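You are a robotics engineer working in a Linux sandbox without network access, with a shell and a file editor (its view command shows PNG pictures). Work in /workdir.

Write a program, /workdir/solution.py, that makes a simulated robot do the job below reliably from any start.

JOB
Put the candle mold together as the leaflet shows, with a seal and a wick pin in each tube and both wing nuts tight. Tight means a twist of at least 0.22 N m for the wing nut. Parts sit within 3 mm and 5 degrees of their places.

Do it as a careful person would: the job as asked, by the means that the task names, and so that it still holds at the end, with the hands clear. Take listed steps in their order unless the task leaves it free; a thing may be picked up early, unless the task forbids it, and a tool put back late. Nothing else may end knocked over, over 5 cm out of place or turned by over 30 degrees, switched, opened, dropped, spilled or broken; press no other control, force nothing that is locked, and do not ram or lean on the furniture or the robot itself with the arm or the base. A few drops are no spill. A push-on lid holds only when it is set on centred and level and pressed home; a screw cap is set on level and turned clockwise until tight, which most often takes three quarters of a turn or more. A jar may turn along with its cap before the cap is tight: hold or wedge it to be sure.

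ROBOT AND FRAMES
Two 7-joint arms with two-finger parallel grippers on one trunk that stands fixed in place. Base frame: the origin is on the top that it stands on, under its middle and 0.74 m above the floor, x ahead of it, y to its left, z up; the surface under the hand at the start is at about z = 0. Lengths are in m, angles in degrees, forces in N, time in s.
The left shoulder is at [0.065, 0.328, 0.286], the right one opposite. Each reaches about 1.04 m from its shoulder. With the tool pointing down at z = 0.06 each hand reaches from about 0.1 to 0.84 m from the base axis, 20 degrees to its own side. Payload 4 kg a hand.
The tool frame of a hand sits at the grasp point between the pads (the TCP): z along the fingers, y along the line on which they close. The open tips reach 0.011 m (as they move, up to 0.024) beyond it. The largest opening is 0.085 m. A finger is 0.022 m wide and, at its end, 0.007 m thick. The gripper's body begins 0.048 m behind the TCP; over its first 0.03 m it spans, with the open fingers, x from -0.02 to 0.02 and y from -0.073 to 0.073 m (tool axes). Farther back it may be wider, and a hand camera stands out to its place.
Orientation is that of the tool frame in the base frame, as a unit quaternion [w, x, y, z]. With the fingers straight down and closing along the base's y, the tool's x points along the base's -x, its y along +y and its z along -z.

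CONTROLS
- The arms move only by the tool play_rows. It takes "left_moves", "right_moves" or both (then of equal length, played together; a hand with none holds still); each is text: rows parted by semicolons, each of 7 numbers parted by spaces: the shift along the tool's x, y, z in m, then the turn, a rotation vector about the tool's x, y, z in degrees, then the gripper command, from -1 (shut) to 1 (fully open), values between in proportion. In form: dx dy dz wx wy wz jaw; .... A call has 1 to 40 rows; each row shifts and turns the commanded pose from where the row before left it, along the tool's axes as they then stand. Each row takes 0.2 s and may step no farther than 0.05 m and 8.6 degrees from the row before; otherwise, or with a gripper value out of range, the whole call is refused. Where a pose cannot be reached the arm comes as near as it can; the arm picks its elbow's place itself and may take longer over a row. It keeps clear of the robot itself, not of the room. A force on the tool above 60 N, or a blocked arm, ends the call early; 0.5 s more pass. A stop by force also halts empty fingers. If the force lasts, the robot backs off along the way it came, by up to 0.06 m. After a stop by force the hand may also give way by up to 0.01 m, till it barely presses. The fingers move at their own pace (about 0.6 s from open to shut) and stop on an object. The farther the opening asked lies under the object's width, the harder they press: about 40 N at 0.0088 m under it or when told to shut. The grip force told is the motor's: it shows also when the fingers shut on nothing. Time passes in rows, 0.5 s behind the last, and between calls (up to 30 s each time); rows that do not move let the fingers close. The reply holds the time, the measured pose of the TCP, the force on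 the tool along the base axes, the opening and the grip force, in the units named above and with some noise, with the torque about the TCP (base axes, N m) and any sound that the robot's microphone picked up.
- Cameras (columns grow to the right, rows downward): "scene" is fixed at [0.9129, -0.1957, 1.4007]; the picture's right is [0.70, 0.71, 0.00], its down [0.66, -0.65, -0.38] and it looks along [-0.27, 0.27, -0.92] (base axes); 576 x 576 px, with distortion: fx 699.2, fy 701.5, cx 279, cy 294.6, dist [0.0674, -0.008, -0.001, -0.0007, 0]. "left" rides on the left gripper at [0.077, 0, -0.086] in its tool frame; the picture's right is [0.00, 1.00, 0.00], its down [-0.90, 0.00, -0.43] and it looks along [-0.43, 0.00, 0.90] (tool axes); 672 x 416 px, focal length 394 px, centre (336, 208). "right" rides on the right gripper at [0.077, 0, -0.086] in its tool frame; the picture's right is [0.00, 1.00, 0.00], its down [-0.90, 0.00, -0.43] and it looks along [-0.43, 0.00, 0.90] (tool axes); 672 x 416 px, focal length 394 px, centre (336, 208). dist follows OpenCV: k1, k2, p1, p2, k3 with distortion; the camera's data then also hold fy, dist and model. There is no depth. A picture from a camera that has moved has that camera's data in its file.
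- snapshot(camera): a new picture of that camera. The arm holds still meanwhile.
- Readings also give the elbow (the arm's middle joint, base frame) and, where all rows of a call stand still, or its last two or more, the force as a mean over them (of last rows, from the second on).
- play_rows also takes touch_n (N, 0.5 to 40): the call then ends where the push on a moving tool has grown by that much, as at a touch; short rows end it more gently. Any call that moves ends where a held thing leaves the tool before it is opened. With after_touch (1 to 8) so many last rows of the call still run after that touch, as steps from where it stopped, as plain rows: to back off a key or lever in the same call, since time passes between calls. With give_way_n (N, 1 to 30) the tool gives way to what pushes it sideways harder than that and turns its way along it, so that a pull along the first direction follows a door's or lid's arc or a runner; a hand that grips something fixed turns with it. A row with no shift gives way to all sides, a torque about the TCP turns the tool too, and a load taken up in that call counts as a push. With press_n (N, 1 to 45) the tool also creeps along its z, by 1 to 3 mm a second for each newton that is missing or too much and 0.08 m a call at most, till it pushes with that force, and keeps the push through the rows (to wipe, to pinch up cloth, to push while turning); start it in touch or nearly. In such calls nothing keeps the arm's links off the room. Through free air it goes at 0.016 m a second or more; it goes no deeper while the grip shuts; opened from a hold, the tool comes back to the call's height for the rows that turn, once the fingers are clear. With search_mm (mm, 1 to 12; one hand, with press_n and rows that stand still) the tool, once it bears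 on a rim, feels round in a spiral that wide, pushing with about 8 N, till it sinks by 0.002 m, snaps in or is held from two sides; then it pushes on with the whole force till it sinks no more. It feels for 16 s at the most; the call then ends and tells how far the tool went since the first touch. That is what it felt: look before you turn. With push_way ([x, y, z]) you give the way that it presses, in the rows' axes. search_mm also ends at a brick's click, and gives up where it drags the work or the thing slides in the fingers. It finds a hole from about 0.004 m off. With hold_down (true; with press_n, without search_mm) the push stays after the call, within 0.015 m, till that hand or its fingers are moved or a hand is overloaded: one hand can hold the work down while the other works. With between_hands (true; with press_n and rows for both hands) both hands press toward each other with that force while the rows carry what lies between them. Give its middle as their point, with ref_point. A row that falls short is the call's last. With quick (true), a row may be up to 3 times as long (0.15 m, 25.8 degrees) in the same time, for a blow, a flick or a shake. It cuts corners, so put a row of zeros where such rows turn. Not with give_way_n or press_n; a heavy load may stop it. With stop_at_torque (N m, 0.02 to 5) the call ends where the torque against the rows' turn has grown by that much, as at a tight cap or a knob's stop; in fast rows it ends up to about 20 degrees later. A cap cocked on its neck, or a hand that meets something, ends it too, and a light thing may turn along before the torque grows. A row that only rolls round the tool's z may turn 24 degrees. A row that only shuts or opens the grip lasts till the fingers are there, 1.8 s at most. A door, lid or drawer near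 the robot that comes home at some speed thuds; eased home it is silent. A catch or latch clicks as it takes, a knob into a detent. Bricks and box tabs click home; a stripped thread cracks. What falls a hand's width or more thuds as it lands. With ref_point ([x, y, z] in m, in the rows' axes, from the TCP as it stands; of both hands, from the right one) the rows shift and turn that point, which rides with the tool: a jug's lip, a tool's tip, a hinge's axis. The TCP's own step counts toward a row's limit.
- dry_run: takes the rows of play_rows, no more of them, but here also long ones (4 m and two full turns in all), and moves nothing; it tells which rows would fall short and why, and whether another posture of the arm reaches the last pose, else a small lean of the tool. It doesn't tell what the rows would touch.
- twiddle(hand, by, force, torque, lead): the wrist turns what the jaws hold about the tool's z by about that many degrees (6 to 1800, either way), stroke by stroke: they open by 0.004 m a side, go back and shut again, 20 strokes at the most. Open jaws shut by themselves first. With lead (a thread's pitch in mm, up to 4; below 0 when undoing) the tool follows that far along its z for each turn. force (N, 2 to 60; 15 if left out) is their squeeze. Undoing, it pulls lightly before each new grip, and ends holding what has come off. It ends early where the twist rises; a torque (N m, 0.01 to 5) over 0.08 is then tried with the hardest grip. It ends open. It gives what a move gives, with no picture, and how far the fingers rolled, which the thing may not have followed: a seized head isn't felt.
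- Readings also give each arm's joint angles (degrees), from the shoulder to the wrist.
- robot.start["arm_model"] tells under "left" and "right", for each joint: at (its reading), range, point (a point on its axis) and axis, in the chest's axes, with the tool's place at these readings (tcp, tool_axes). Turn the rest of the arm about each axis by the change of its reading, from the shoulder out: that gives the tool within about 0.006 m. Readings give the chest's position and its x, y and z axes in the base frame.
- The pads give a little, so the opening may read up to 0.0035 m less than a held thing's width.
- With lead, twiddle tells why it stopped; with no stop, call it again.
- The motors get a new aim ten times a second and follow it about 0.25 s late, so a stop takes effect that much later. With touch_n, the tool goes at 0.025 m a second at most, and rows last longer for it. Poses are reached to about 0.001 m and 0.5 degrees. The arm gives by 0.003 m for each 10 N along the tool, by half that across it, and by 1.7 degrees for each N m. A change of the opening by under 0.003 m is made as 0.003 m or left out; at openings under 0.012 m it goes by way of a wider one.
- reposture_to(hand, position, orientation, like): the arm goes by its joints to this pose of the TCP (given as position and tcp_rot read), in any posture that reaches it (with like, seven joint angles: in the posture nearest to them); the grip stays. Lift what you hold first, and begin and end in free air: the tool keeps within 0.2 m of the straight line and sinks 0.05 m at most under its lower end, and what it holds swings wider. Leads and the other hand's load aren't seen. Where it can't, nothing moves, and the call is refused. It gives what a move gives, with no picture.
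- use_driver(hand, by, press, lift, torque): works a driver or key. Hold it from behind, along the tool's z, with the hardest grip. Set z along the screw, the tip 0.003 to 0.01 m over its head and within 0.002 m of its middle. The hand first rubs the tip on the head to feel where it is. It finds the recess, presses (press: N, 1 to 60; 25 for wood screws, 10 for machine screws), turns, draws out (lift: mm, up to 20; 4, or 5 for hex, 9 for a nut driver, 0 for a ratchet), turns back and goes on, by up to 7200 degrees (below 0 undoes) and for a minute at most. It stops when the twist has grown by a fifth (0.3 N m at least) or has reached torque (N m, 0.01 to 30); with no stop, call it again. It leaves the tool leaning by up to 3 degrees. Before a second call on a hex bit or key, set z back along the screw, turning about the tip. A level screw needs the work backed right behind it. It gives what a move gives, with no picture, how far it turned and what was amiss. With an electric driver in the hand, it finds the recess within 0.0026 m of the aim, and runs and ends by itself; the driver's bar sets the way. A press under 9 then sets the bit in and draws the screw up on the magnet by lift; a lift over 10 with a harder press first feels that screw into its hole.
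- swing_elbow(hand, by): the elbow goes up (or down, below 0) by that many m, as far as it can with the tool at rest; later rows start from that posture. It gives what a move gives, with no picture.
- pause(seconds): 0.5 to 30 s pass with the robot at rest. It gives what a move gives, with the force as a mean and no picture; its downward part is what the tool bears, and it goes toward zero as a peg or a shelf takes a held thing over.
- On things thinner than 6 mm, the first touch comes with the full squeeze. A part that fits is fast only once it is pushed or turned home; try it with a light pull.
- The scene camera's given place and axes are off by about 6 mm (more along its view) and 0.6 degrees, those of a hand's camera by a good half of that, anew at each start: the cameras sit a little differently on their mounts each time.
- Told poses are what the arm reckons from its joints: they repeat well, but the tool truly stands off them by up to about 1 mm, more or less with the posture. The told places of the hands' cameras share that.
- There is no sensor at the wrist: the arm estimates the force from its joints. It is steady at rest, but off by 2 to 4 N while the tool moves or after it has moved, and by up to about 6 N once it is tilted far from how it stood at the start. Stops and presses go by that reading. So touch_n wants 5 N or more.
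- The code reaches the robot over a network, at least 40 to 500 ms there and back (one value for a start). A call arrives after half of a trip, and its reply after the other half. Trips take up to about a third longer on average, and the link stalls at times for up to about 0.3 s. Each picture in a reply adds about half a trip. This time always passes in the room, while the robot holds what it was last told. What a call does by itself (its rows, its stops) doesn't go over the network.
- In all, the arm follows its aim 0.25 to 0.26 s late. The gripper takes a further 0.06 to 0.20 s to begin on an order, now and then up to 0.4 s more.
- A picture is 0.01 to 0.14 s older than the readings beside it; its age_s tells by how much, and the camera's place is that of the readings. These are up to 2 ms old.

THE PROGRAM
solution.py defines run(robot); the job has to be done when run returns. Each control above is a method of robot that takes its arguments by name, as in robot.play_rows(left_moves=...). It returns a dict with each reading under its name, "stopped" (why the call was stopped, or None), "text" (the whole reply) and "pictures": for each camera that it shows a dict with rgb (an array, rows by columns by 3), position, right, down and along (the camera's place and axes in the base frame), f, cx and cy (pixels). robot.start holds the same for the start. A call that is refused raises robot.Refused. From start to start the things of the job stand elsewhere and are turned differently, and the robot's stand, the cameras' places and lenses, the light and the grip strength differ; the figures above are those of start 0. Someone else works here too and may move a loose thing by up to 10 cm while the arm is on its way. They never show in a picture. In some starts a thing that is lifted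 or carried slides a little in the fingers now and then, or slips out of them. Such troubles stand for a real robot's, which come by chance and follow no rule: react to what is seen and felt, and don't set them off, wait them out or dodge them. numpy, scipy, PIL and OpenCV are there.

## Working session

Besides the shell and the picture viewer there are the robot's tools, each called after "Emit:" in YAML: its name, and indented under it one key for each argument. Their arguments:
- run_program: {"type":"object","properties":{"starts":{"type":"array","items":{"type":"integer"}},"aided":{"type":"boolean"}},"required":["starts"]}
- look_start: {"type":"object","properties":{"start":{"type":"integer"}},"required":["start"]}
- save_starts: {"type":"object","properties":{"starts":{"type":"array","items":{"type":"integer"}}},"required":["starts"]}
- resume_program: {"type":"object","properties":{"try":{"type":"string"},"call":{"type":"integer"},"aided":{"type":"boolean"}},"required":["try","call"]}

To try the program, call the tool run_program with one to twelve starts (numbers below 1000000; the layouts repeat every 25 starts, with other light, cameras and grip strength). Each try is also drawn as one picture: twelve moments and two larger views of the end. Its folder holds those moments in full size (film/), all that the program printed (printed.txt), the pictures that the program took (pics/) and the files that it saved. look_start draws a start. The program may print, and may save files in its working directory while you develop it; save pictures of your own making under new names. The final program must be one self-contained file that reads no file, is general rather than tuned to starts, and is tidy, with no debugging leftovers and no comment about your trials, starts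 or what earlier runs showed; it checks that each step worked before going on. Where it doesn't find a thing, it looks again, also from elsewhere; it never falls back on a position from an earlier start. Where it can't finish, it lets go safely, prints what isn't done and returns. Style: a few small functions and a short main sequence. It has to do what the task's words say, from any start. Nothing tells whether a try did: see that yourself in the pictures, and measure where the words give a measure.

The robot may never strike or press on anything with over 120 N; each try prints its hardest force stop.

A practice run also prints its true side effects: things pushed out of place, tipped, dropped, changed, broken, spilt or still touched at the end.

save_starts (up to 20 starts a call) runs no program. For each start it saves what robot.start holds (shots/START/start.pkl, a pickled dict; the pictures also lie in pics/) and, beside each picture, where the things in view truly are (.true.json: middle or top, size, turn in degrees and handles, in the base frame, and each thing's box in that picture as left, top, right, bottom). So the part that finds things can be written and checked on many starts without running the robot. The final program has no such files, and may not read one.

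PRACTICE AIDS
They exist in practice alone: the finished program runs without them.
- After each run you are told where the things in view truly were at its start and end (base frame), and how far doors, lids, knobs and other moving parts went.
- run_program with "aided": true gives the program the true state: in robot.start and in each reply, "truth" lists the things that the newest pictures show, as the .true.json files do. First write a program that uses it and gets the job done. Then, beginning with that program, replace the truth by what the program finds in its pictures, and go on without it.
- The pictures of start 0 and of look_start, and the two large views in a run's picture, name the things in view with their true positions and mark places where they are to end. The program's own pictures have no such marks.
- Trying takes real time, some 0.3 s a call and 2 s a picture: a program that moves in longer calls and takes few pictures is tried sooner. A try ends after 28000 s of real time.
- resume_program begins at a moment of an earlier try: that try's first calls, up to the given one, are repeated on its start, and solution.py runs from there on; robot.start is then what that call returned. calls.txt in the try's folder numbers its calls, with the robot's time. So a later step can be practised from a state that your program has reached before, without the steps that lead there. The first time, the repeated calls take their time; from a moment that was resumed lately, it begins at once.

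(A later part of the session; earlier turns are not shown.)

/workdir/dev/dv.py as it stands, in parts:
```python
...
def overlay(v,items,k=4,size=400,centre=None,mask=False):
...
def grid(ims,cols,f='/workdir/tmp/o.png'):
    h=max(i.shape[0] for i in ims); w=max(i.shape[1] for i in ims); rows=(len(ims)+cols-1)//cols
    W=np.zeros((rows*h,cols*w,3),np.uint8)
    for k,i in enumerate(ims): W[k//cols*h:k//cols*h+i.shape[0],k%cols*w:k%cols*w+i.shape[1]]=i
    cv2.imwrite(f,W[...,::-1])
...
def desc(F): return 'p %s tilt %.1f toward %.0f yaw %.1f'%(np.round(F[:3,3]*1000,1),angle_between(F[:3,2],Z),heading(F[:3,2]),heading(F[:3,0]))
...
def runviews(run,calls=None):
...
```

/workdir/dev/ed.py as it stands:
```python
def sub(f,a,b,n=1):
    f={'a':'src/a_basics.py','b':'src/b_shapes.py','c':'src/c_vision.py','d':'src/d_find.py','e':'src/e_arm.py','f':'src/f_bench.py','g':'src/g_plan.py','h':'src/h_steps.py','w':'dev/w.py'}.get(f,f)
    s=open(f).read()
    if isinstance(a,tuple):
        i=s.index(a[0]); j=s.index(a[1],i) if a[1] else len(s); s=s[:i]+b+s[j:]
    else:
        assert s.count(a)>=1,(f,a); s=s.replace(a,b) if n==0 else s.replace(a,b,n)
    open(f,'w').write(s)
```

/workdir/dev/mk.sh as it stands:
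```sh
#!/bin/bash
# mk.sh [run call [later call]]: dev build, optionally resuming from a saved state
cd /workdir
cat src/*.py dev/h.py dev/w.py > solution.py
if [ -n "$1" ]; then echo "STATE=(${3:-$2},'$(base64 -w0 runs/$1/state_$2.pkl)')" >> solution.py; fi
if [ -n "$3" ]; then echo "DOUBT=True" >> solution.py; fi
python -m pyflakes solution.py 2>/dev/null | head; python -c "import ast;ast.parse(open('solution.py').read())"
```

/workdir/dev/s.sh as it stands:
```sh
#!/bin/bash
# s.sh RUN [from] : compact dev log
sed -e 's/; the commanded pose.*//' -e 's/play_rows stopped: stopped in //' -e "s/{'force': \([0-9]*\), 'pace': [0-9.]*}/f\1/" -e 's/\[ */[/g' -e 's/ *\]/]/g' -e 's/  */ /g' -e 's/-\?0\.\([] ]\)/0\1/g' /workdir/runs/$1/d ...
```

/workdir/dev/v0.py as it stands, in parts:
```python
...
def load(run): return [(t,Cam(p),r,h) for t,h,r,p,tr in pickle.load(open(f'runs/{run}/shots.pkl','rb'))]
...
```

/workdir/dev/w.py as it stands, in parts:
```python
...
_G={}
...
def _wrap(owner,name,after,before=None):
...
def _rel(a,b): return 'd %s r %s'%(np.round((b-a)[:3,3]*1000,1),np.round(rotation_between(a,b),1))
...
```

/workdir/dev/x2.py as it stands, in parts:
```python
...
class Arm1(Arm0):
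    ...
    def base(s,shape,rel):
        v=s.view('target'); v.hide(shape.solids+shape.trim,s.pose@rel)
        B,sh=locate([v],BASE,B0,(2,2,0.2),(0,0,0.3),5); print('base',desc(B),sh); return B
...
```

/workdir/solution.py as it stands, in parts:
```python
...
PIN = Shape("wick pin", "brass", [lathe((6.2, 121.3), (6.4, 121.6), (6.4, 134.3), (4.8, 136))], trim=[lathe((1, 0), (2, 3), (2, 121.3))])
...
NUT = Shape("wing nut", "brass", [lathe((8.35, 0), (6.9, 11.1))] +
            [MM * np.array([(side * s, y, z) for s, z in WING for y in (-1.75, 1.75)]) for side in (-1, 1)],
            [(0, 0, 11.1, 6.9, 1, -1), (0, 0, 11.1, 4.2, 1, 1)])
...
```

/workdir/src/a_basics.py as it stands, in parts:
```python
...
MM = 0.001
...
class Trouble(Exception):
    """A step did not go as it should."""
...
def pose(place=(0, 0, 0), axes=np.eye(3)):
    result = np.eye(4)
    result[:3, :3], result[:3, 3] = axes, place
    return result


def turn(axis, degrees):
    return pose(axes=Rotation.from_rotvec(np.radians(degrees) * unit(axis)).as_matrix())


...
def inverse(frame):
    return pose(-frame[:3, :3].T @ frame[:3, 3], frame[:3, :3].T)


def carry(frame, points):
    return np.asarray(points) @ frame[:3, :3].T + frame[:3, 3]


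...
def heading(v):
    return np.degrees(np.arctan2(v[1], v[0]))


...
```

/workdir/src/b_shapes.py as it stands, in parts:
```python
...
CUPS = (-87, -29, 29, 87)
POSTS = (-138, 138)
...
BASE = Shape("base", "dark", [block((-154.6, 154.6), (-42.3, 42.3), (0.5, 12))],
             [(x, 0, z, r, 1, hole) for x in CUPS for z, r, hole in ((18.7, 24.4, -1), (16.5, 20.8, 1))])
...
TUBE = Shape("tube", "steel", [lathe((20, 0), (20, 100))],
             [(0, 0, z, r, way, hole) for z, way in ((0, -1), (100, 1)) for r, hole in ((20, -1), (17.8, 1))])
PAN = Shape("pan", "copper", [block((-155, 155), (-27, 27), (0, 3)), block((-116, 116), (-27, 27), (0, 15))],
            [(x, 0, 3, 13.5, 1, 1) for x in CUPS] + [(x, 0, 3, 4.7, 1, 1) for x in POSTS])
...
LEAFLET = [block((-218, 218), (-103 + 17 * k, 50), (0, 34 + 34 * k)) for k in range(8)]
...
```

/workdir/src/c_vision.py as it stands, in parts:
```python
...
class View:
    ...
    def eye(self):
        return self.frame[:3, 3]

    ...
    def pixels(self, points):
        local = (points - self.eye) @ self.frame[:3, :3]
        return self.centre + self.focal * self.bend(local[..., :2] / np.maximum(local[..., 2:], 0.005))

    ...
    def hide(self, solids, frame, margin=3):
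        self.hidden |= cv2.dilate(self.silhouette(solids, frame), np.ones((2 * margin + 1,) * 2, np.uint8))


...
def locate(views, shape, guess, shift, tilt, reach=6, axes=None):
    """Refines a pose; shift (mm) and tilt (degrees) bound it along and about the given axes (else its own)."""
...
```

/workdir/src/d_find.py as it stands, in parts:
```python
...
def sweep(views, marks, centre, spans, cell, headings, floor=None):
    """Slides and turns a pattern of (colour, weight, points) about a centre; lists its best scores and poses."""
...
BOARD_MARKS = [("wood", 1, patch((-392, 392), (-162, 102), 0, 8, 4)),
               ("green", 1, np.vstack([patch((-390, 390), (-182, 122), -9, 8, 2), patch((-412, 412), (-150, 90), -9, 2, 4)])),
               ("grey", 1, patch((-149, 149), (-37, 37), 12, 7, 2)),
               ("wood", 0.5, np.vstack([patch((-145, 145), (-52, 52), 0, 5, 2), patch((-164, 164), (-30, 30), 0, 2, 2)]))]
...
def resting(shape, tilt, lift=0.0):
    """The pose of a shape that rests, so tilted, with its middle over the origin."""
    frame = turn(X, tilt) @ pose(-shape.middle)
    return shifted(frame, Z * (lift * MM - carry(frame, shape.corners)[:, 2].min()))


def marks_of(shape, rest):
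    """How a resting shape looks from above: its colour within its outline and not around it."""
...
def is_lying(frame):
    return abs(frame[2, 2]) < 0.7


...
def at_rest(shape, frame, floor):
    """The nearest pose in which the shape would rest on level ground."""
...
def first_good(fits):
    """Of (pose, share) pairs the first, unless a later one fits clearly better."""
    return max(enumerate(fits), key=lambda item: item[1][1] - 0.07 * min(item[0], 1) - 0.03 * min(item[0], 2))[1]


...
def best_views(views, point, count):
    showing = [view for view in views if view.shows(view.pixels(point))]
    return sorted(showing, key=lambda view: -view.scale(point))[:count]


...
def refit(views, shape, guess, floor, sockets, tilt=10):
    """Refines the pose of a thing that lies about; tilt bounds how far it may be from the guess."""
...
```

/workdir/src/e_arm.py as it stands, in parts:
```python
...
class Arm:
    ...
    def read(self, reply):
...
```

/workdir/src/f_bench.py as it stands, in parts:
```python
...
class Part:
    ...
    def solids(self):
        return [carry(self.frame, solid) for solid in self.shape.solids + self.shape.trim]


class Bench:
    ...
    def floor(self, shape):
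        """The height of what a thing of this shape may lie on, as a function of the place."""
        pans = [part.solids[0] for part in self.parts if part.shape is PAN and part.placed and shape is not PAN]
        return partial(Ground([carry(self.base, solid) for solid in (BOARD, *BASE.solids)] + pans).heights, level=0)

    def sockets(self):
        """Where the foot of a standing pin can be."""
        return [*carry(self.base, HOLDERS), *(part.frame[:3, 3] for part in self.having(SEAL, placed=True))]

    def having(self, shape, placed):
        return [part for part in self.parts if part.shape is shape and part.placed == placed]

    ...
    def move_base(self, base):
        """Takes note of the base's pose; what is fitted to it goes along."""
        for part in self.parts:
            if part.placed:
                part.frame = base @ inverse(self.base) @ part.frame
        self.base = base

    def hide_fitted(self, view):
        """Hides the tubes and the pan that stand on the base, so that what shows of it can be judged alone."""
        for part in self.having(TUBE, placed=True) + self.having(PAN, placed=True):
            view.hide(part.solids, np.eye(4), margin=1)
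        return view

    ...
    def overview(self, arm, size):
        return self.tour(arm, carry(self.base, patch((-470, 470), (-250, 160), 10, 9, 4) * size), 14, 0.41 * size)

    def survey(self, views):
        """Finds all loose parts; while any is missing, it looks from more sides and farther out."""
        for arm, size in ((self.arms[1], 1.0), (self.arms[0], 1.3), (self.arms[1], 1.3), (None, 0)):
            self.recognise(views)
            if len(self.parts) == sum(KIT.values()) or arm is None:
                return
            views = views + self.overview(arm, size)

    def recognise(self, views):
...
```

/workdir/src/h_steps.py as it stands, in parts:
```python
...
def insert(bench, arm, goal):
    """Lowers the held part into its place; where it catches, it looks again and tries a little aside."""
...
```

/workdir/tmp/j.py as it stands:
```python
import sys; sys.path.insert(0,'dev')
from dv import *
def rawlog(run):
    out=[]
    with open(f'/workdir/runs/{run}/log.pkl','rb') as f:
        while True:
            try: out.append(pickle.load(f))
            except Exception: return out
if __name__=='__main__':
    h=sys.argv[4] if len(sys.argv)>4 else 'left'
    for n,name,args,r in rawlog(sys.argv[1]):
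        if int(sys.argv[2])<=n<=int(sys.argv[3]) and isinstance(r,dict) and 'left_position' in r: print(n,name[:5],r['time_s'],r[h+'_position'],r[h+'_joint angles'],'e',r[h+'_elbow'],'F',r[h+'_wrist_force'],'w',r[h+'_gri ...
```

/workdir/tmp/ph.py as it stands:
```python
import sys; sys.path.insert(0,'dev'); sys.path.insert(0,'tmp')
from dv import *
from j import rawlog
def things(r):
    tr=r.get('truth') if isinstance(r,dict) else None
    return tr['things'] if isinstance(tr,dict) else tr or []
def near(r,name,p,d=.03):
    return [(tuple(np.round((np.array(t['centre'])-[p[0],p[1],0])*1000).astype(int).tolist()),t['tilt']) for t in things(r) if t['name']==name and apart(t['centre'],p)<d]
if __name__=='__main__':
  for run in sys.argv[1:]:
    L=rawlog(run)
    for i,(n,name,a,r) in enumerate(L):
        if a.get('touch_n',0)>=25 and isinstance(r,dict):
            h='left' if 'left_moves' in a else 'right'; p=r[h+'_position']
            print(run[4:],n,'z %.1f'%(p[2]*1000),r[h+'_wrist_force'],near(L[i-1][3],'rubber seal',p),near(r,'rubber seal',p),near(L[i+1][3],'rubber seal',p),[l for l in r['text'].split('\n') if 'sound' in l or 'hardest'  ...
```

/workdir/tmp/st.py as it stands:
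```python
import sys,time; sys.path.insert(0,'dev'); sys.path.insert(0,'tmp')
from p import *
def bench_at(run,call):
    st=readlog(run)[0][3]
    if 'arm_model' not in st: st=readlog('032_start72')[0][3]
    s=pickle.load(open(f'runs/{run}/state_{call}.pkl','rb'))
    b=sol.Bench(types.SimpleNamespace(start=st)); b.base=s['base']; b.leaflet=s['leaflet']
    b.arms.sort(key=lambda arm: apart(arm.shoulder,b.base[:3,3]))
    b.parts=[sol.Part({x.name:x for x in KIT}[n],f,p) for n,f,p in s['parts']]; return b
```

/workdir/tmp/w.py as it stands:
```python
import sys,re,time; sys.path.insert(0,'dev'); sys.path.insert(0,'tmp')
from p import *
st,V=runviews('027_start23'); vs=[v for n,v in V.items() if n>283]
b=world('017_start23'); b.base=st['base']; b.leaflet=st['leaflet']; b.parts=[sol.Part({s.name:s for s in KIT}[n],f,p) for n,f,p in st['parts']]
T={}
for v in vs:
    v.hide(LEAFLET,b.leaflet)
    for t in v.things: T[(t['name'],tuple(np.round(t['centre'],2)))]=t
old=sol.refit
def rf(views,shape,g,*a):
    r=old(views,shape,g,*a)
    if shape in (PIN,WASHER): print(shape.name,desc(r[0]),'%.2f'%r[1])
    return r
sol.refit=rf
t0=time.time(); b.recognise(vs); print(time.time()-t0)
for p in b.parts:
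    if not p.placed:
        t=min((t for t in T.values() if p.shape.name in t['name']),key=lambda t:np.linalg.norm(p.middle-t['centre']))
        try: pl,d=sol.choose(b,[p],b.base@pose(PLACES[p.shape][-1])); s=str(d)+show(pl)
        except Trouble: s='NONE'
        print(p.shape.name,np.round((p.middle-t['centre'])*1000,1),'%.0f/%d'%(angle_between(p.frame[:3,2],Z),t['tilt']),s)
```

```bash
cd /workdir && cat > tmp/u2.py <<'E'
import sys; sys.path.insert(0,'dev'); sys.path.insert(0,'tmp')
from st import *
run='035_start89'
b=bench_at(run,120)
for p in b.parts: print(p.shape.name,desc(inverse(b.base)@p.frame))
st,V=runviews(run,set(range(0,60)))
for v in V.values(): v.hide(LEAFLET,b.leaflet)
views=list(V.values())[5:]
t=time.time(); b.recognise(views); print(len(views),time.time()-t)
for p in b.parts: print(p.shape.name,desc(inverse(b.base)@p.frame))
c=carry(b.base,[.334,-.282,.011])
near=best_views(views,c,8); print(len(near))
rest=resting(TUBE,90)
for score, place in sweep(views, marks_of(TUBE, rest), b.base@pose([0,-.04,0]), (.64,.38), 2.5 * MM, np.arange(0,360,12), b.floor(TUBE)):
    nr=best_views(views, carry(place @ rest, TUBE.solids[0].mean(axis=0)), 5)
    fr,sh=refit(nr,TUBE,place@rest,b.floor(TUBE),b.sockets()) if nr else (place,0)
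    print('%.2f %.2f'%(score,sh),len(nr),carry(inverse(b.base)@fr,TUBE.middle))
grid([overlay(v,[],1.5,300,centre=v.pixels(c),mask=True) for v in near],4)
E
python tmp/u2.py
```

```text
seal p [ -42.7 -211.5   -9.3] tilt 0.0 toward -6 yaw 0.8
seal p [246.8  24.    0. ] tilt 0.0 toward -145 yaw -1.2
seal p [-402.9   75.7   -0.8] tilt 23.0 toward -179 yaw 0.2
seal p [-326.3   89.7    0. ] tilt 0.0 toward -168 yaw 0.1
wick pin p [-295.  -55.    0.] tilt 1.4 toward -91 yaw -0.0
wick pin p [295. -55.   0.] tilt 1.3 toward 110 yaw 0.0
wick pin p [ 27.2 139.3  -7.1] tilt 88.0 toward 180 yaw -90.3
wick pin p [215. -55.   0.] tilt 1.2 toward 40 yaw -0.0
tube p [-302.6    4.8    0. ] tilt 0.0 toward -98 yaw 0.0
tube p [-279.2 -133.1    0. ] tilt 0.0 toward -107 yaw -2.8
tube p [ 334.5 -282.    10.6] tilt 89.9 toward 92 yaw -178.1
tube p [267. 103.   0.] tilt 0.0 toward -71 yaw -1.5
pan p [   0.1 -115.     8.5] tilt 0.0 toward 1 yaw -0.0
washer p [359.7 -89.2  10.5] tilt 0.0 toward 29 yaw 1.5
washer p [-359.8  -90.1   10.5] tilt 0.0 toward 90 yaw 2.4
wing nut p [393.4 -36.3  10.8] tilt 114.0 toward 134 yaw -136.4
wing nut p [-357.9 -172.6    9.9] tilt 101.7 toward 127 yaw -140.7
19 13.467906475067139
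seal p [-325.8   90.3    0. ] tilt 0.0 toward -175 yaw 0.9
seal p [246.9  24.    0. ] tilt 0.0 toward -148 yaw -1.3
seal p [ -42.8 -211.6   -9.3] tilt 0.0 toward 25 yaw 0.8
seal p [-402.9   76.    -1.4] tilt 21.8 toward 178 yaw -0.9
wick pin p [-215.  -55.    0.] tilt 1.5 toward 8 yaw -0.0
wick pin p [295. -55.   0.] tilt 1.2 toward 106 yaw 0.0
wick pin p [-295.  -55.    0.] tilt 1.3 toward -85 yaw 0.0
wick pin p [215. -55.   0.] tilt 1.2 toward 37 yaw -0.0
tube p [-302.7    5.1    0. ] tilt 0.0 toward -77 yaw 0.6
tube p [-278.8 -132.8    0. ] tilt 0.0 toward -98 yaw -1.2
tube p [267.1 102.7   0. ] tilt 0.0 toward -57 yaw -0.8
pan p [   0.1 -115.     8.5] tilt 0.0 toward 4 yaw -0.0
washer p [359.9 -89.3  10.5] tilt 0.0 toward 13 yaw 1.1
washer p [-359.7  -89.5   10.5] tilt 0.0 toward 148 yaw -0.1
wing nut p [393.4 -36.5  10.8] tilt 114.0 toward 133 yaw -136.4
wing nut p [-357.9 -172.1    8.4] tilt 98.1 toward 127 yaw -141.8
2
0.60 0.27 2 [ 0.3325 -0.2243  0.0107]
0.55 0.27 1 [0.1504 0.305  0.0107]
0.49 0.35 1 [0.0579 0.307  0.0107]
0.43 0.02 1 [-0.6349 -0.3073  0.0107]
0.35 0.11 2 [-0.5921 -0.0073  0.0107]
0.35 0.33 1 [-0.6045 -0.3025  0.0107]
0.34 0.16 1 [-0.3936  0.3378  0.0107]
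0.34 0.11 5 [0.1067 0.0227 0.032 ]
0.34 0.03 1 [-0.4935 -0.3134  0.0107]
0.33 0.12 5 [-0.0965 -0.0256  0.032 ]
0.33 0.12 3 [-0.5977 -0.0231  0.0107]
0.33 0.11 4 [-0.426   0.2205  0.0107]
```

View /workdir/tmp/o.png

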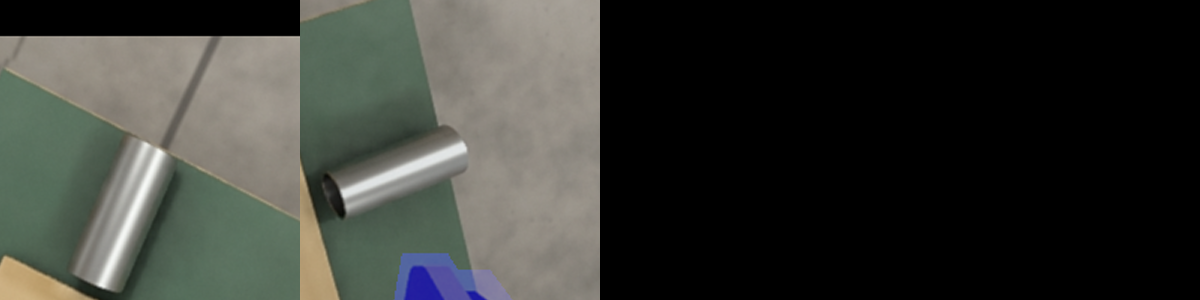

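```bash
cd /workdir && cat > tmp/u3.py <<'E'
import sys; sys.path.insert(0,'dev'); sys.path.insert(0,'tmp')
from st import *
run='035_start89'
b=bench_at(run,120)
true=[p for p in b.parts if p.shape is TUBE and is_lying(p.frame)][0].frame
ims=[]
for lo,hi in ((0,60),(326,357),(555,586)):
  st,V=runviews(run,set(range(lo,hi)))
  for v in V.values(): v.hide(LEAFLET,b.leaflet)
  views=list(V.values())[-14:]
  rest=resting(TUBE,90)
  for score, place in sweep(views, marks_of(TUBE, rest), b.base@pose([.33,-.23,0]), (.05,.05), 2.5 * MM, np.arange(0,360,12), b.floor(TUBE))[:1]:
    g=place@rest
    nr=best_views(views, carry(g, TUBE.solids[0].mean(axis=0)), 5)
    fr,sh=refit(nr,TUBE,g,b.floor(TUBE),b.sockets())
    print('%.2f %.2f'%(score,sh),len(nr),carry(inverse(b.base)@g,TUBE.middle),heading((inverse(b.base)@g)[:3,2]),carry(inverse(b.base)@fr,TUBE.middle),heading((inverse(b.base)@fr)[:3,2]))
    fr2,sh=refit(nr,TUBE,true,b.floor(TUBE),b.sockets()); print('  from true',sh,carry(inverse(b.base)@fr2,TUBE.middle),heading((inverse(b.base)@fr2)[:3,2]))
    for reach in (12,16,22):
        f3,sh=locate(nr,TUBE,at_rest(TUBE,g,b.floor(TUBE)),(6,6,0),(0,0,10),reach,np.eye(4)); print('  reach',reach,sh,carry(inverse(b.base)@f3,TUBE.middle))
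    ims+=[overlay(v,[(TUBE,f)],1.5,300) for v in nr[:2] for f in (fr,fr2)]
grid(ims,4)
E
python tmp/u3.py
```

```text
0.60 0.27 2 [ 0.3325 -0.225   0.0107] 89.99999999999999 [ 0.3325 -0.2243  0.0107] 91.4569948994078
  from true 0.5100829743203663 [ 0.3326 -0.2337  0.0107] 91.81850675551293
  reach 12 0.2796217250783427 [ 0.3324 -0.2241  0.0107]
  reach 16 0.2648774946019763 [ 0.3323 -0.2244  0.0107]
  reach 22 0.2090715751761482 [ 0.3313 -0.2246  0.0107]
0.61 0.23 3 [ 0.3325 -0.2275  0.0107] 89.99999999999999 [ 0.3324 -0.2254  0.0107] 91.19042286508754
  from true 0.516278416951104 [ 0.3326 -0.2339  0.0107] 91.78660972324873
  reach 12 0.14167492816773064 [ 0.3307 -0.2278  0.0107]
  reach 16 0.4161713159927363 [ 0.3302 -0.2339  0.0107]
  reach 22 0.5026017644155173 [ 0.3325 -0.2339  0.0107]
0.62 0.48 2 [ 0.3325 -0.23    0.0107] 89.99999999999999 [ 0.3326 -0.2339  0.0107] 91.78837460877733
  from true 0.48526857692306324 [ 0.3326 -0.234   0.0107] 91.80081005563471
  reach 12 0.48585488402237326 [ 0.3326 -0.234   0.0107]
  reach 16 0.48588970545995036 [ 0.3326 -0.234   0.0107]
  reach 22 0.48557001614974715 [ 0.3326 -0.234   0.0107]
```

View /workdir/tmp/o.png

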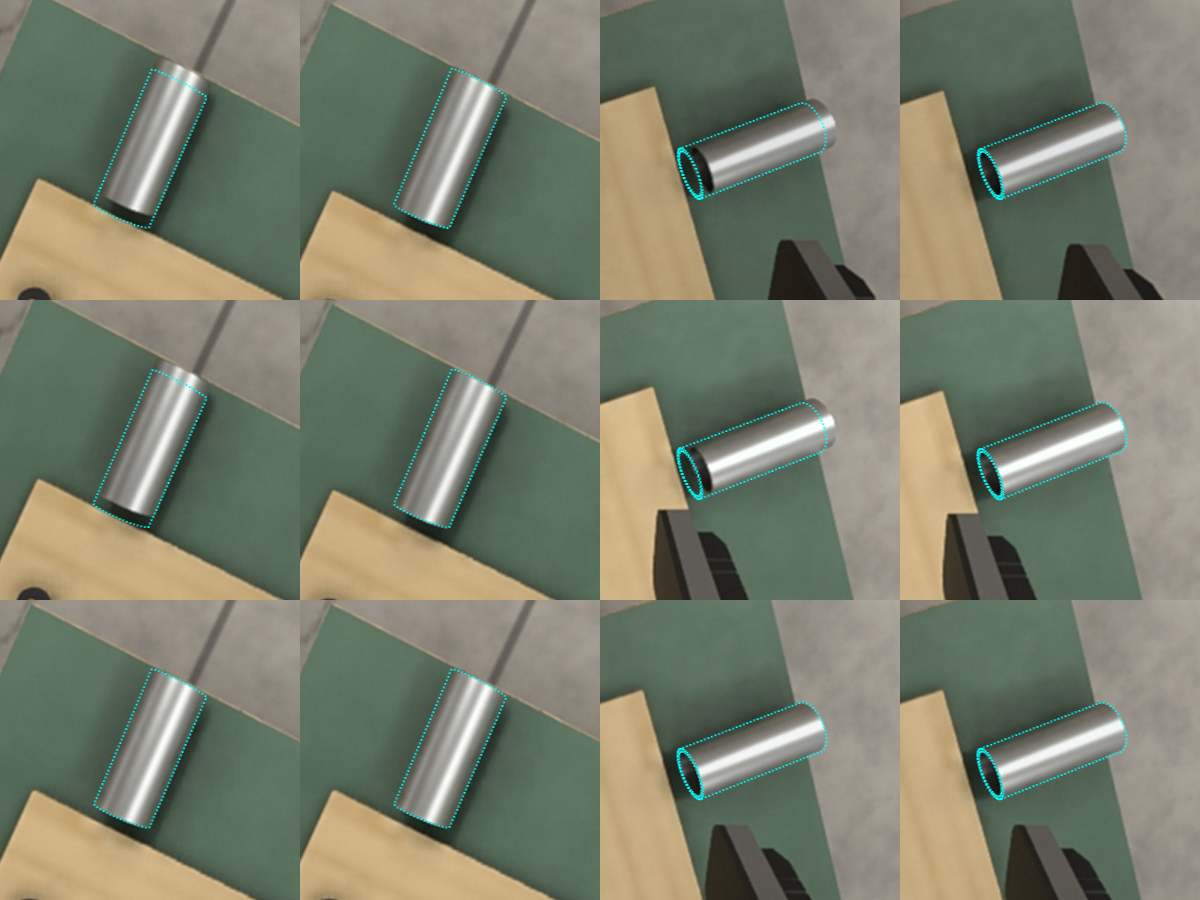

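```bash
cd /workdir && PYTHONPATH=dev python - <<'E'
from ed import sub
sub('d','''    fits = [fit(at_rest(shape, guess, floor), (4, 4, 0), (10 * is_lying(guess), 0, 8), 8, turn(Z, heading(guess[:3, 2]))),
''','''    slides = (0, -8, 8) if shape is TUBE and is_lying(guess) else (0,)
    rests, level = [at_rest(shape, guess @ pose(Z * slide * MM), floor) for slide in slides], turn(Z, heading(guess[:3, 2]))
    fits = [first_good([fit(rest, (4, 4, 0), (10 * is_lying(guess), 0, 8), 8, level) for rest in rests]),
''')
E
python tmp/u3.py | grep -v reach; grep -h look_again runs/03*/dev.txt | awk '{print $4}' | sort | uniq -c | head -40
```

```text
0.60 0.50 2 [ 0.3325 -0.225   0.0107] 89.99999999999999 [ 0.3326 -0.2337  0.0107] 91.83645392296985
  from true 0.5100829743203663 [ 0.3326 -0.2337  0.0107] 91.81850675551293
0.61 0.52 3 [ 0.3325 -0.2275  0.0107] 89.99999999999999 [ 0.3326 -0.234   0.0107] 91.80412409551579
  from true 0.516278416951104 [ 0.3326 -0.2339  0.0107] 91.78660972324873
0.62 0.48 2 [ 0.3325 -0.23    0.0107] 89.99999999999999 [ 0.3326 -0.2339  0.0107] 91.78837460877733
  from true 0.48526857692306324 [ 0.3326 -0.234   0.0107] 91.80081005563471
      5 0.08
      1 0.09
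      1 0.10
      2 0.69
      1 0.70
      1 0.71
      1 0.72
      2 0.74
      2 0.75
      1 0.76
      5 0.77
      7 0.78
      4 0.79
      7 0.80
      6 0.81
      1 0.82
      2 0.83
      1 0.84
      2 0.85
      2 0.86
      3 0.87
      1 0.88
      1 0.89
```

```bash
cd /workdir && PYTHONPATH=dev python - <<'E'
from ed import sub
sub('a','from contextlib import suppress\n','from contextlib import suppress\nfrom copy import copy\n')
sub('c','''        self.hidden |= cv2.dilate(''','''        self.hidden = self.hidden | cv2.dilate(''')
sub('f',('    def hide_fitted','    def get_bearings'),'''    def hide_fitted(self, view):
        """The view with the tubes and the pan on the base hidden, so that what shows of the base can be judged alone."""
        view = copy(view)
        for part in self.having(TUBE, placed=True) + self.having(PAN, placed=True):
            view.hide(part.solids, np.eye(4), margin=1)
        return view

''')
sub('f',('    def look_again','    def overview'),'''    def follow_base(self, views):
        """Finds the base again, where it was or where it has been shifted to."""
        known = self.base
        for _, guess in [(0, known)] + sweep(views, BOARD_MARKS, known, (0.12, 0.12), 0.004, np.arange(-15, 16))[:1]:
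            self.move_base(guess)
            base, share = locate([*map(self.hide_fitted, views)], BASE, guess, (5, 5, 0), (0, 0, 2), 10)
            if share > 0.4:
                return self.move_base(base)
        self.move_base(known)
        raise Trouble("the mold's base is not to be seen")

    def look_again(self):
        """Finds the base and the loose parts anew."""
        views = self.overview(self.arms[0], 1.0)
        self.follow_base(views)
        self.survey(views)
        self.in_doubt = False

''')
sub('w','''_wrap(Bench,'look_again',lambda r,m,b:'%.2f %s'%(_G['share'],_rel(m,b.base)),lambda b:b.base.copy())''','''_wrap(Bench,'follow_base',lambda r,m,b,v:'%.2f %s'%(_G['share'],_rel(m,b.base)),lambda b,v:b.base.copy())''')
E
cat > tmp/u4.py <<'E'
import sys; sys.path.insert(0,'dev'); sys.path.insert(0,'tmp')
from st import *
for run,c,lo,hi in (('035_start93',149,165,194),('035_start92',779,812,840)):
  b=bench_at(run,c)
  st,V=runviews(run,set(range(lo,hi)))
  if '92' in run:
    for v in V.values(): v.hide(LEAFLET,b.leaflet)
  print(desc(b.base)); t=time.time(); b.follow_base(list(V.values())); print(desc(b.base),time.time()-t)
  print([u for v in V.values() for u in v.things if 'base' in u['name']][:1])
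E
python tmp/u4.py
```

```text
p [475.  212.8   7.9] tilt 0.0 toward 0 yaw 50.7
p [492.6 182.5   7.9] tilt 0.0 toward 5 yaw 55.2 0.4994027614593506
[]
p [464.7 127.6   9. ] tilt 0.0 toward -13 yaw 43.2
p [464.7 127.6   9. ] tilt 0.0 toward 7 yaw 43.1 0.29308533668518066
[]
```

```bash
cd /workdir && dev/mk.sh 035_start92 779 801 && echo "UNTIL=25; LIMIT=4" >> solution.py
```

```text
(no output)
```

Emit:
resume_program:
  try: "035_start92"
  call: 801
  aided: true

```text
start 92: the program ran to its end; ended at 1906 s after 187 calls; force stops 0; side effects: none; picture: runs/036_start92/film.png
truly, at the start (base frame, m): mold tube middle [0.116, -0.173, 0.05], turned -48.0 degrees; rubber seal middle [0.397, -0.114, 0.018], turned 43.0 degrees; wick pin middle [0.347, -0.058, 0.077], turned 43.0 degrees; mold tube middle [0.258, -0.061, 0.059], turned 179.0 degrees; rubber seal middle [0.3, -0.223, 0.018], turned 16.0 degrees; wick pin middle [0.289, -0.115, 0.077], turned 43.0 degrees; mold tube middle [0.791, 0.44, 0.05], turned -103.0 degrees; rubber seal middle [0.745, 0.241, 0.018], turned 99.0 degrees; wick pin middle [0.66, 0.236, 0.077], turned 43.0 degrees; mold tube middle [0.583, 0.484, 0.02], turned 41.0 degrees; rubber seal middle [0.689, 0.432, 0.018], turned 90.0 degrees; wick pin middle [0.717, 0.291, 0.077], turned 43.0 degrees; pouring pan middle [0.544, 0.044, 0.025], turned 43.0 degrees; fiber washer middle [0.264, -0.184, 0.021], turned 43.0 degrees; fiber washer middle [0.789, 0.309, 0.021], turned 43.0 degrees; wing nut middle [0.342, -0.134, 0.015], turned 79.0 degrees
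truly, at the end (base frame, m): mold tube middle [0.444, 0.107, 0.076], turned -69.0 degrees; wick pin middle [0.443, 0.111, 0.091], turned 57.0 degrees; mold tube middle [0.402, 0.068, 0.076], turned -125.0 degrees; wick pin middle [0.405, 0.065, 0.091], turned 74.0 degrees; mold tube middle [0.487, 0.147, 0.076], turned -120.0 degrees; wick pin middle [0.484, 0.149, 0.091], turned 29.0 degrees; mold tube middle [0.53, 0.187, 0.076], turned -105.0 degrees; wick pin middle [0.526, 0.186, 0.091], turned 29.0 degrees; pouring pan middle [0.466, 0.127, 0.134], turned 43.0 degrees; fiber washer middle [0.365, 0.033, 0.132], turned 138.0 degrees; fiber washer middle [0.567, 0.222, 0.132], turned 89.0 degrees; wing nut middle [0.365, 0.033, 0.145], turned 6.0 degrees; wing nut middle [0.566, 0.222, 0.145], turned -142.0 degrees
Not finished: UNTIL.
```

```bash
cd /workdir; dev/s.sh 036_start92 | head -60
```

```text
#801 1533s ===== 25 install wing nut
#805 1538s fit_in_place wing nut n2 0.10 NONE
#833 1574s follow_base 0.83 d [0 -0.1 0] r [0 0 -0.1]
#833 1574s recognise 14 views: seal 0 wick pin 0 tube 0 pan 0 washer 0 wing nut 1
#833 1574s choose s-4/d1.3 wing nut DOWN134 l e4.0 (3.4/16 2.0/16) a173 lean 8>38 roll 54>80 at [0.54 0.01 0.02]
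#837 1586s inspect n2 [0.89, 0.89] 0.52 moved d [-0.1 0 0] r [0 0 0.1] err [174.5 -22.7 -125.1] tilt 180.0/0
#840 1599s inspect n1 [0.95] 0.44 moved d [-0.5 -0.7 0] r [0 0 -0.1] err [173.9 -23.3 -125.1] tilt 180.0/0
#842 1604s feel f6 above 4.8 xy [-0.3 -0.2] F [0.9 4.8 3.3] touch
#844 1606s grasp width 35.9 tool err d [0.9 -0.4 -0.8] r [0.1 0.1 -0.3]
#850 1622s feel f6 above 2.0 xy [0.1 -0.1] F [1. 4.1 6.1] 
#852 1624s set_down 
#858 1632s inspect n2 [0.85, 0.88] 0.71 moved d [-2.1 -5.3 -0.8] r [-14.2 3.2 9.6] err [208.4 8.4 -127.7] tilt 99.6/0
#858 1632s choose s7/d1.3 wing nut DOWN29 l e3.2 (3.2/16 2.5/16) a85 lean 15>55 roll 80>87 at [0.573 0.041 0.017]
#863 1645s inspect n1 [0.67] 0.68 moved d [0.2 -0.9 -1.7] r [-1.2 2.4 -0.9] err [208.4 7.8 -129.1] tilt 98.0/0
#866 1651s feel f6 above 5.1 xy [0.8 -0.2] F [-1.5 4.2 4.2] touch
#868 1653s grasp width 36.4 tool err d [0 0.4 -1.6] r [-0.2 0.3 -0.3]
#875 1670s feel f6 above 0.3 xy [-0.3 -1.2] F [0.6 0.8 1.4] 
#877 1672s set_down 
#884 1682s inspect n2 [0.23, 0.85] 0.60 moved d [-5. -5.3 0] r [0 0 174.6] err [168.4 -27.6 -125.1] tilt 0.0/0
#884 1682s choose s0/d4.8 wing nut direct l e7.3 (3.8/16 3.5/16) a0 lean 0>0 roll 2>55 at [0.533 0.005 0.02]
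#887 1691s inspect n1 [0.73] 0.43 moved d [-0.1 0 0] r [0 0 -0.2] err [168.3 -27.7 -125.1] tilt 0.0/0
#889 1695s grasp width 3.9 tool err d [0.5 0.4 0.1] r [0 0.4 -0.2]
#893 1702s check_load [0.57, 0.57] w 3.9 grip d [0.3 -0.5 -0.3] r [0 0.1 0] err [200 188.1 45.9] tilt 0.5/0
#895 1704s check_load [0.59, 0.6] w 3.9 grip d [0.2 -0.2 -0.3] r [0 0 0] err [200.5 188.8 39.7] tilt 0.0/0
#895 1704s offset_of_mold [0.5 -0.3 0] 0.81
#898 1709s feel f6 above 10.3 xy [0.2 0] F [0.7 3.8 2.2] touch
#900 1718s feel f10 above -12.0 xy [0 0.2] F [-1.1 5.4 0.1] touch
#901 1719s start_thread True p [566.5 221.5 177.7] tilt 179.2>101 yaw -141.9
#908 1735s stroke 165 p [566. 221.4 176.8] tilt 179.7>71 yaw -127.0 w 3.9 F [2.1 2.5 1.] T [-0.39, 0.26, 0.06]
#916 1753s stroke 180 p [566.2 221.7 176.9] tilt 179.9>117 yaw -126.9 w 3.9 F [-1.1 4.2 2.3] T [-0.68, -0.23, 0.0]
#923 1768s stroke 180 p [566. 221.4 175.8] tilt 180.0>0 yaw -127.2 w 3.9 F [-0.7 1.4 -0.3] T [-0.49, 0.18, 0.02]
#931 1785s stroke 180 p [566.1 221.3 175.1] tilt 179.9>116 yaw -127.1 w 3.9 F [1.8 3.8 1.4] T [-0.62, 0.26, 0.05]
#939 1803s stroke 180 p [566.4 222. 173.8] tilt 179.9>-64 yaw -127.0 w 3.9 F [1.6 2.7 0.9] T [-0.46, 0.07, 0.05]
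#946 1819s stroke 180 p [566.3 221.5 174.1] tilt 179.9>-154 yaw -127.2 w 3.9 F [-2.9 4. 1.7] T [-0.74, -0.05, 0.03]
#953 1834s stroke 180 p [566.3 221.7 174.1] tilt 179.8>26 yaw -127.2 w 3.9 F [0.5 3.7 1.] T [-0.48, -0.15, -0.13]
#961 1852s stroke 180 p [566.9 222.3 172.4] tilt 179.9>26 yaw -127.3 w 3.9 F [0.7 5.8 2.] T [-0.65, -0.4, 0.02]
#968 1867s stroke 180 p [566.7 222. 172.] tilt 179.9>26 yaw -127.1 w 3.9 F [3.4 6. 1.7] T [-0.47, 0.1, 0.05]
#976 1885s stroke 180 p [566.4 221.8 171.1] tilt 179.7>90 yaw -127.0 w 3.9 F [0.3 4.1 1.3] T [-0.58, -0.08, 0.07]
#984 1898s stroke 15 p [565.8 220.9 171.2] tilt 179.8>109 yaw 38.3 w 3.9 F [0.4 3.6 1.7] T [-0.54, -0.02, 0.09]
#987 1901s fit_in_place wing nut n1 0.79 d [0.8 -0.3 1.7] err [201.2 188.5 1.4] tilt 0.0/0
#988 1906s END cpu 18
#988 1906s ===== end
```

```bash
cd /workdir && cat tmp/fin.py; python tmp/fin.py 035_start76 035_start89 035_start90 035_start98; dev/mk.sh; mkdir -p bak/src_7 && cp src/*.py bak/src_7/
```

```text
import sys; sys.path.insert(0,'dev'); sys.path.insert(0,'tmp')
from ph import *
for run in sys.argv[1:]:
    L=rawlog(run); st=pickle.load(open(sorted(glob.glob(f'runs/{run}/state_*.pkl'))[0],'rb')); B=st['base']; T=open(f'runs/{run}/dev.txt').read()
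    import re; n0=int(re.search(r'#(\d+) \S+ ===== 30',T)[1]); out=run
    for c in CUPS:
        p=carry(B,[c*MM,0,0]); last=None; out+=' |'
        for n,name,a,r in L:
            for t in things(r):
                if n>n0 and t['name']=='wick pin' and apart(t['centre'],p)<.012 and t['tilt']!=last: last=t['tilt']; out+=' %d(%.1f)'%(last,apart(t['centre'],p)*1000)
    print(out)
035_start76 | 4(3.4) 2(2.4) | 4(2.9) 1(2.8) 2(0.9) 3(1.5) | 4(5.0) 2(1.2) | 4(3.4) 1(3.3)
035_start89 | 4(2.9) 1(2.8) | 4(4.3) 3(3.0) 4(3.9) 1(2.5) 2(2.5) | 4(3.1) 2(3.5) | 4(2.2) 1(3.6)
035_start90 | 4(4.0) 1(2.6) | 4(3.4) 1(2.5) 2(3.3) 4(2.7) 1(2.7) 2(2.7) | 4(3.9) 2(2.8) | 4(4.6) 2(2.6)
035_start98 | 4(4.6) 2(1.5) 3(4.8) 2(1.3) | 4(4.0) 1(2.1) | 4(3.2) 1(2.5) | 4(4.1) 2(2.7)
```

Emit:
run_program:
  starts: [93]
  aided: true

```text
start 93: the program ran to its end; ended at 20 s after 5 calls; force stops 0; side effects: none; picture: runs/037_start93/film.png
truly, at the start (base frame, m): mold tube middle [0.282, 0.042, 0.029], turned 153.0 degrees; rubber seal middle [0.228, -0.077, 0.018], turned -36.0 degrees; mold tube middle [0.34, -0.189, 0.059], turned -144.0 degrees; rubber seal middle [0.22, -0.172, 0.009], turned -30.0 degrees; wick pin middle [0.33, -0.054, 0.077], turned 52.0 degrees; mold tube middle [0.608, 0.492, 0.059], turned 135.0 degrees; rubber seal middle [0.739, 0.252, 0.015], turned 178.0 degrees; wick pin middle [0.654, 0.345, 0.077], turned 51.0 degrees; mold tube middle [0.745, 0.139, 0.02], turned -130.0 degrees; rubber seal middle [0.814, 0.363, 0.018], turned 29.0 degrees; wick pin middle [0.704, 0.406, 0.077], turned 51.0 degrees; pouring pan middle [0.565, 0.139, 0.025], turned 51.0 degrees; fiber washer middle [0.318, -0.124, 0.021], turned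 51.0 degrees; fiber washer middle [0.773, 0.434, 0.021], turned 51.0 degrees; wing nut middle [0.812, 0.295, 0.007], turned 126.0 degrees; candle mold leaflet middle [0.489, 0.02, 0.128], turned 162.0 degrees
truly, at the end (base frame, m): mold tube middle [0.282, 0.042, 0.029], turned 153.0 degrees; rubber seal middle [0.228, -0.077, 0.018], turned -36.0 degrees; mold tube middle [0.34, -0.189, 0.059], turned -144.0 degrees; rubber seal middle [0.22, -0.172, 0.009], turned -30.0 degrees; wick pin middle [0.33, -0.054, 0.077], turned 52.0 degrees; mold tube middle [0.608, 0.492, 0.059], turned 135.0 degrees; rubber seal middle [0.739, 0.252, 0.015], turned 178.0 degrees; wick pin middle [0.654, 0.345, 0.077], turned 51.0 degrees; mold tube middle [0.745, 0.139, 0.02], turned -130.0 degrees; rubber seal middle [0.814, 0.363, 0.018], turned 29.0 degrees; wick pin middle [0.704, 0.406, 0.077], turned 51.0 degrees; pouring pan middle [0.565, 0.139, 0.025], turned 51.0 degrees; fiber washer middle [0.318, -0.124, 0.021], turned 51.0 degrees; fiber washer middle [0.773, 0.434, 0.021], turned 51.0 degrees; wing nut middle [0.812, 0.295, 0.007], turned 126.0 degrees
Not finished: the leaflet lies over the mold. Not fitted: 4 x seal. Not fitted: 4 x wick pin. Not fitted: 4 x tube. Not fitted: 1 x pan. Not fitted: 2 x washer. Not fitted: 2 x wing nut.
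```

```bash
cd /workdir && cat > tmp/fin2.py <<'E'
import sys; sys.path.insert(0,'dev'); sys.path.insert(0,'tmp')
from ph import *
import re
for run in sys.argv[1:]:
    T=open(f'runs/{run}/dev.txt').read()
    m=re.search(r'#(\d+) \S+ ===== 33',T)
    if not m: continue
    L=rawlog(run); st=pickle.load(open(sorted(glob.glob(f'runs/{run}/state_*.pkl'))[0],'rb')); B=st['base']
    last={}
    for n,name,a,r in L:
        for t in things(r):
            q=carry(inverse(B),t['centre'])
            if abs(q[1])<.012 and abs(q[0])<.15:
                k=min(CUPS+POSTS+(0,),key=lambda c:abs(c*MM-q[0])); last[t['name'],k]=(q[:2]*1000-(k,0),t['tilt'])
    ref=np.mean([v[0] for k,v in last.items() if k[0] in('wing nut',)]*2+[v[0] for k,v in last.items() if k[0] in('mold tube',)],axis=0)
    print(run,'bias',np.round(ref,1),' | '.join('%d (%.1f)'%(last['wick pin',c][1],np.linalg.norm(last['wick pin',c][0]-ref)) for c in CUPS))
E
python tmp/fin2.py $(ls runs | grep "^03[1-5]"); dev/s.sh 035_start89 | sed -n '/===== 30/,$p'
```

```text
031_start50 bias [ 0.2 -1.6] 3 (3.2) | 2 (3.0) | 1 (1.4) | 1 (2.6)
031_start53 bias [ 0.6 -1.9] 2 (2.9) | 2 (2.3) | 2 (1.6) | 3 (2.7)
031_start56 bias [ 0.1 -1. ] 1 (1.4) | 2 (2.1) | 2 (2.7) | 2 (2.6)
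031_start61 bias [ 0.5 -0.9] 1 (1.7) | 2 (2.0) | 2 (2.0) | 1 (1.3)
032_start59 bias [-1.1  0.7] 2 (1.9) | 1 (1.6) | 1 (2.6) | 1 (0.3)
032_start66 bias [0.1 1. ] 2 (2.4) | 2 (2.4) | 2 (2.8) | 1 (2.0)
032_start69 bias [ 0.4 -0.7] 1 (2.1) | 1 (1.3) | 1 (1.6) | 1 (1.7)
035_start76 bias [ 0.1 -1.4] 2 (2.2) | 3 (2.9) | 2 (2.2) | 1 (2.0)
035_start89 bias [ 0.8 -0.8] 1 (2.1) | 2 (1.5) | 2 (2.5) | 1 (2.5)
035_start90 bias [-0.7  0.1] 1 (2.5) | 2 (2.6) | 2 (2.7) | 2 (2.3)
035_start98 bias [-0.2 -0.7] 2 (1.9) | 1 (2.2) | 1 (2.5) | 2 (2.0)
#1105 2479s ===== 30 straighten wick pin
#1111 2492s fit_in_place wick pin n2 0.54 d [0 0 0] err [-1.1 0.4 0.2] tilt 3.3/4
#1116 2502s fit_in_place wick pin n1 0.54 d [0 0 0] err [-1.2 -0.1 0.3] tilt 1.7/1
#1116 2502s ===== 31 straighten wick pin
#1120 2508s fit_in_place wick pin n2 0.53 d [0 0 0] err [-1.6 0.5 0.2] tilt 3.6/4
#1125 2517s fit_in_place wick pin n1 0.50 d [0 0 0] err [-1.5 0.2 0.3] tilt 1.7/2
#1125 2517s ===== 32 straighten wick pin
#1130 2529s fit_in_place wick pin n2 0.41 d [0 0 0] err [-0.5 -0.1 0.1] tilt 3.9/4
#1135 2539s fit_in_place wick pin n1 0.54 d [0 0 0] err [0 -0.4 0.2] tilt 2.8/3
#1140 2548s fit_in_place wick pin n1 0.49 d [0 0 0] err [-0.5 -0.5 0.2] tilt 3.5/4
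#1145 2559s fit_in_place wick pin n1 0.50 d [0 0 0] err [-1.2 0.2 0.3] tilt 1.1/1
#1145 2559s ===== 33 straighten wick pin
#1149 2566s fit_in_place wick pin n2 0.57 d [0 0 0] err [-2.1 -0.3 0.2] tilt 3.4/4
#1154 2577s fit_in_place wick pin n1 0.49 d [0 0 0] err [-1.5 -0.6 0.3] tilt 1.8/1
#1155 2583s END cpu 206
#1155 2583s ===== end
```

```bash
cd /workdir && PYTHONPATH=dev python - <<'E'
from ed import sub
sub('h','NUT: [(tighten, NUT)] * 2 + [(straighten, PIN)]}','NUT: [(tighten, NUT)] * 2 + [(straighten, PIN)] * 2}')
E
dev/mk.sh; echo "LIMIT=12" >> solution.py
```

```text
(no output)
```

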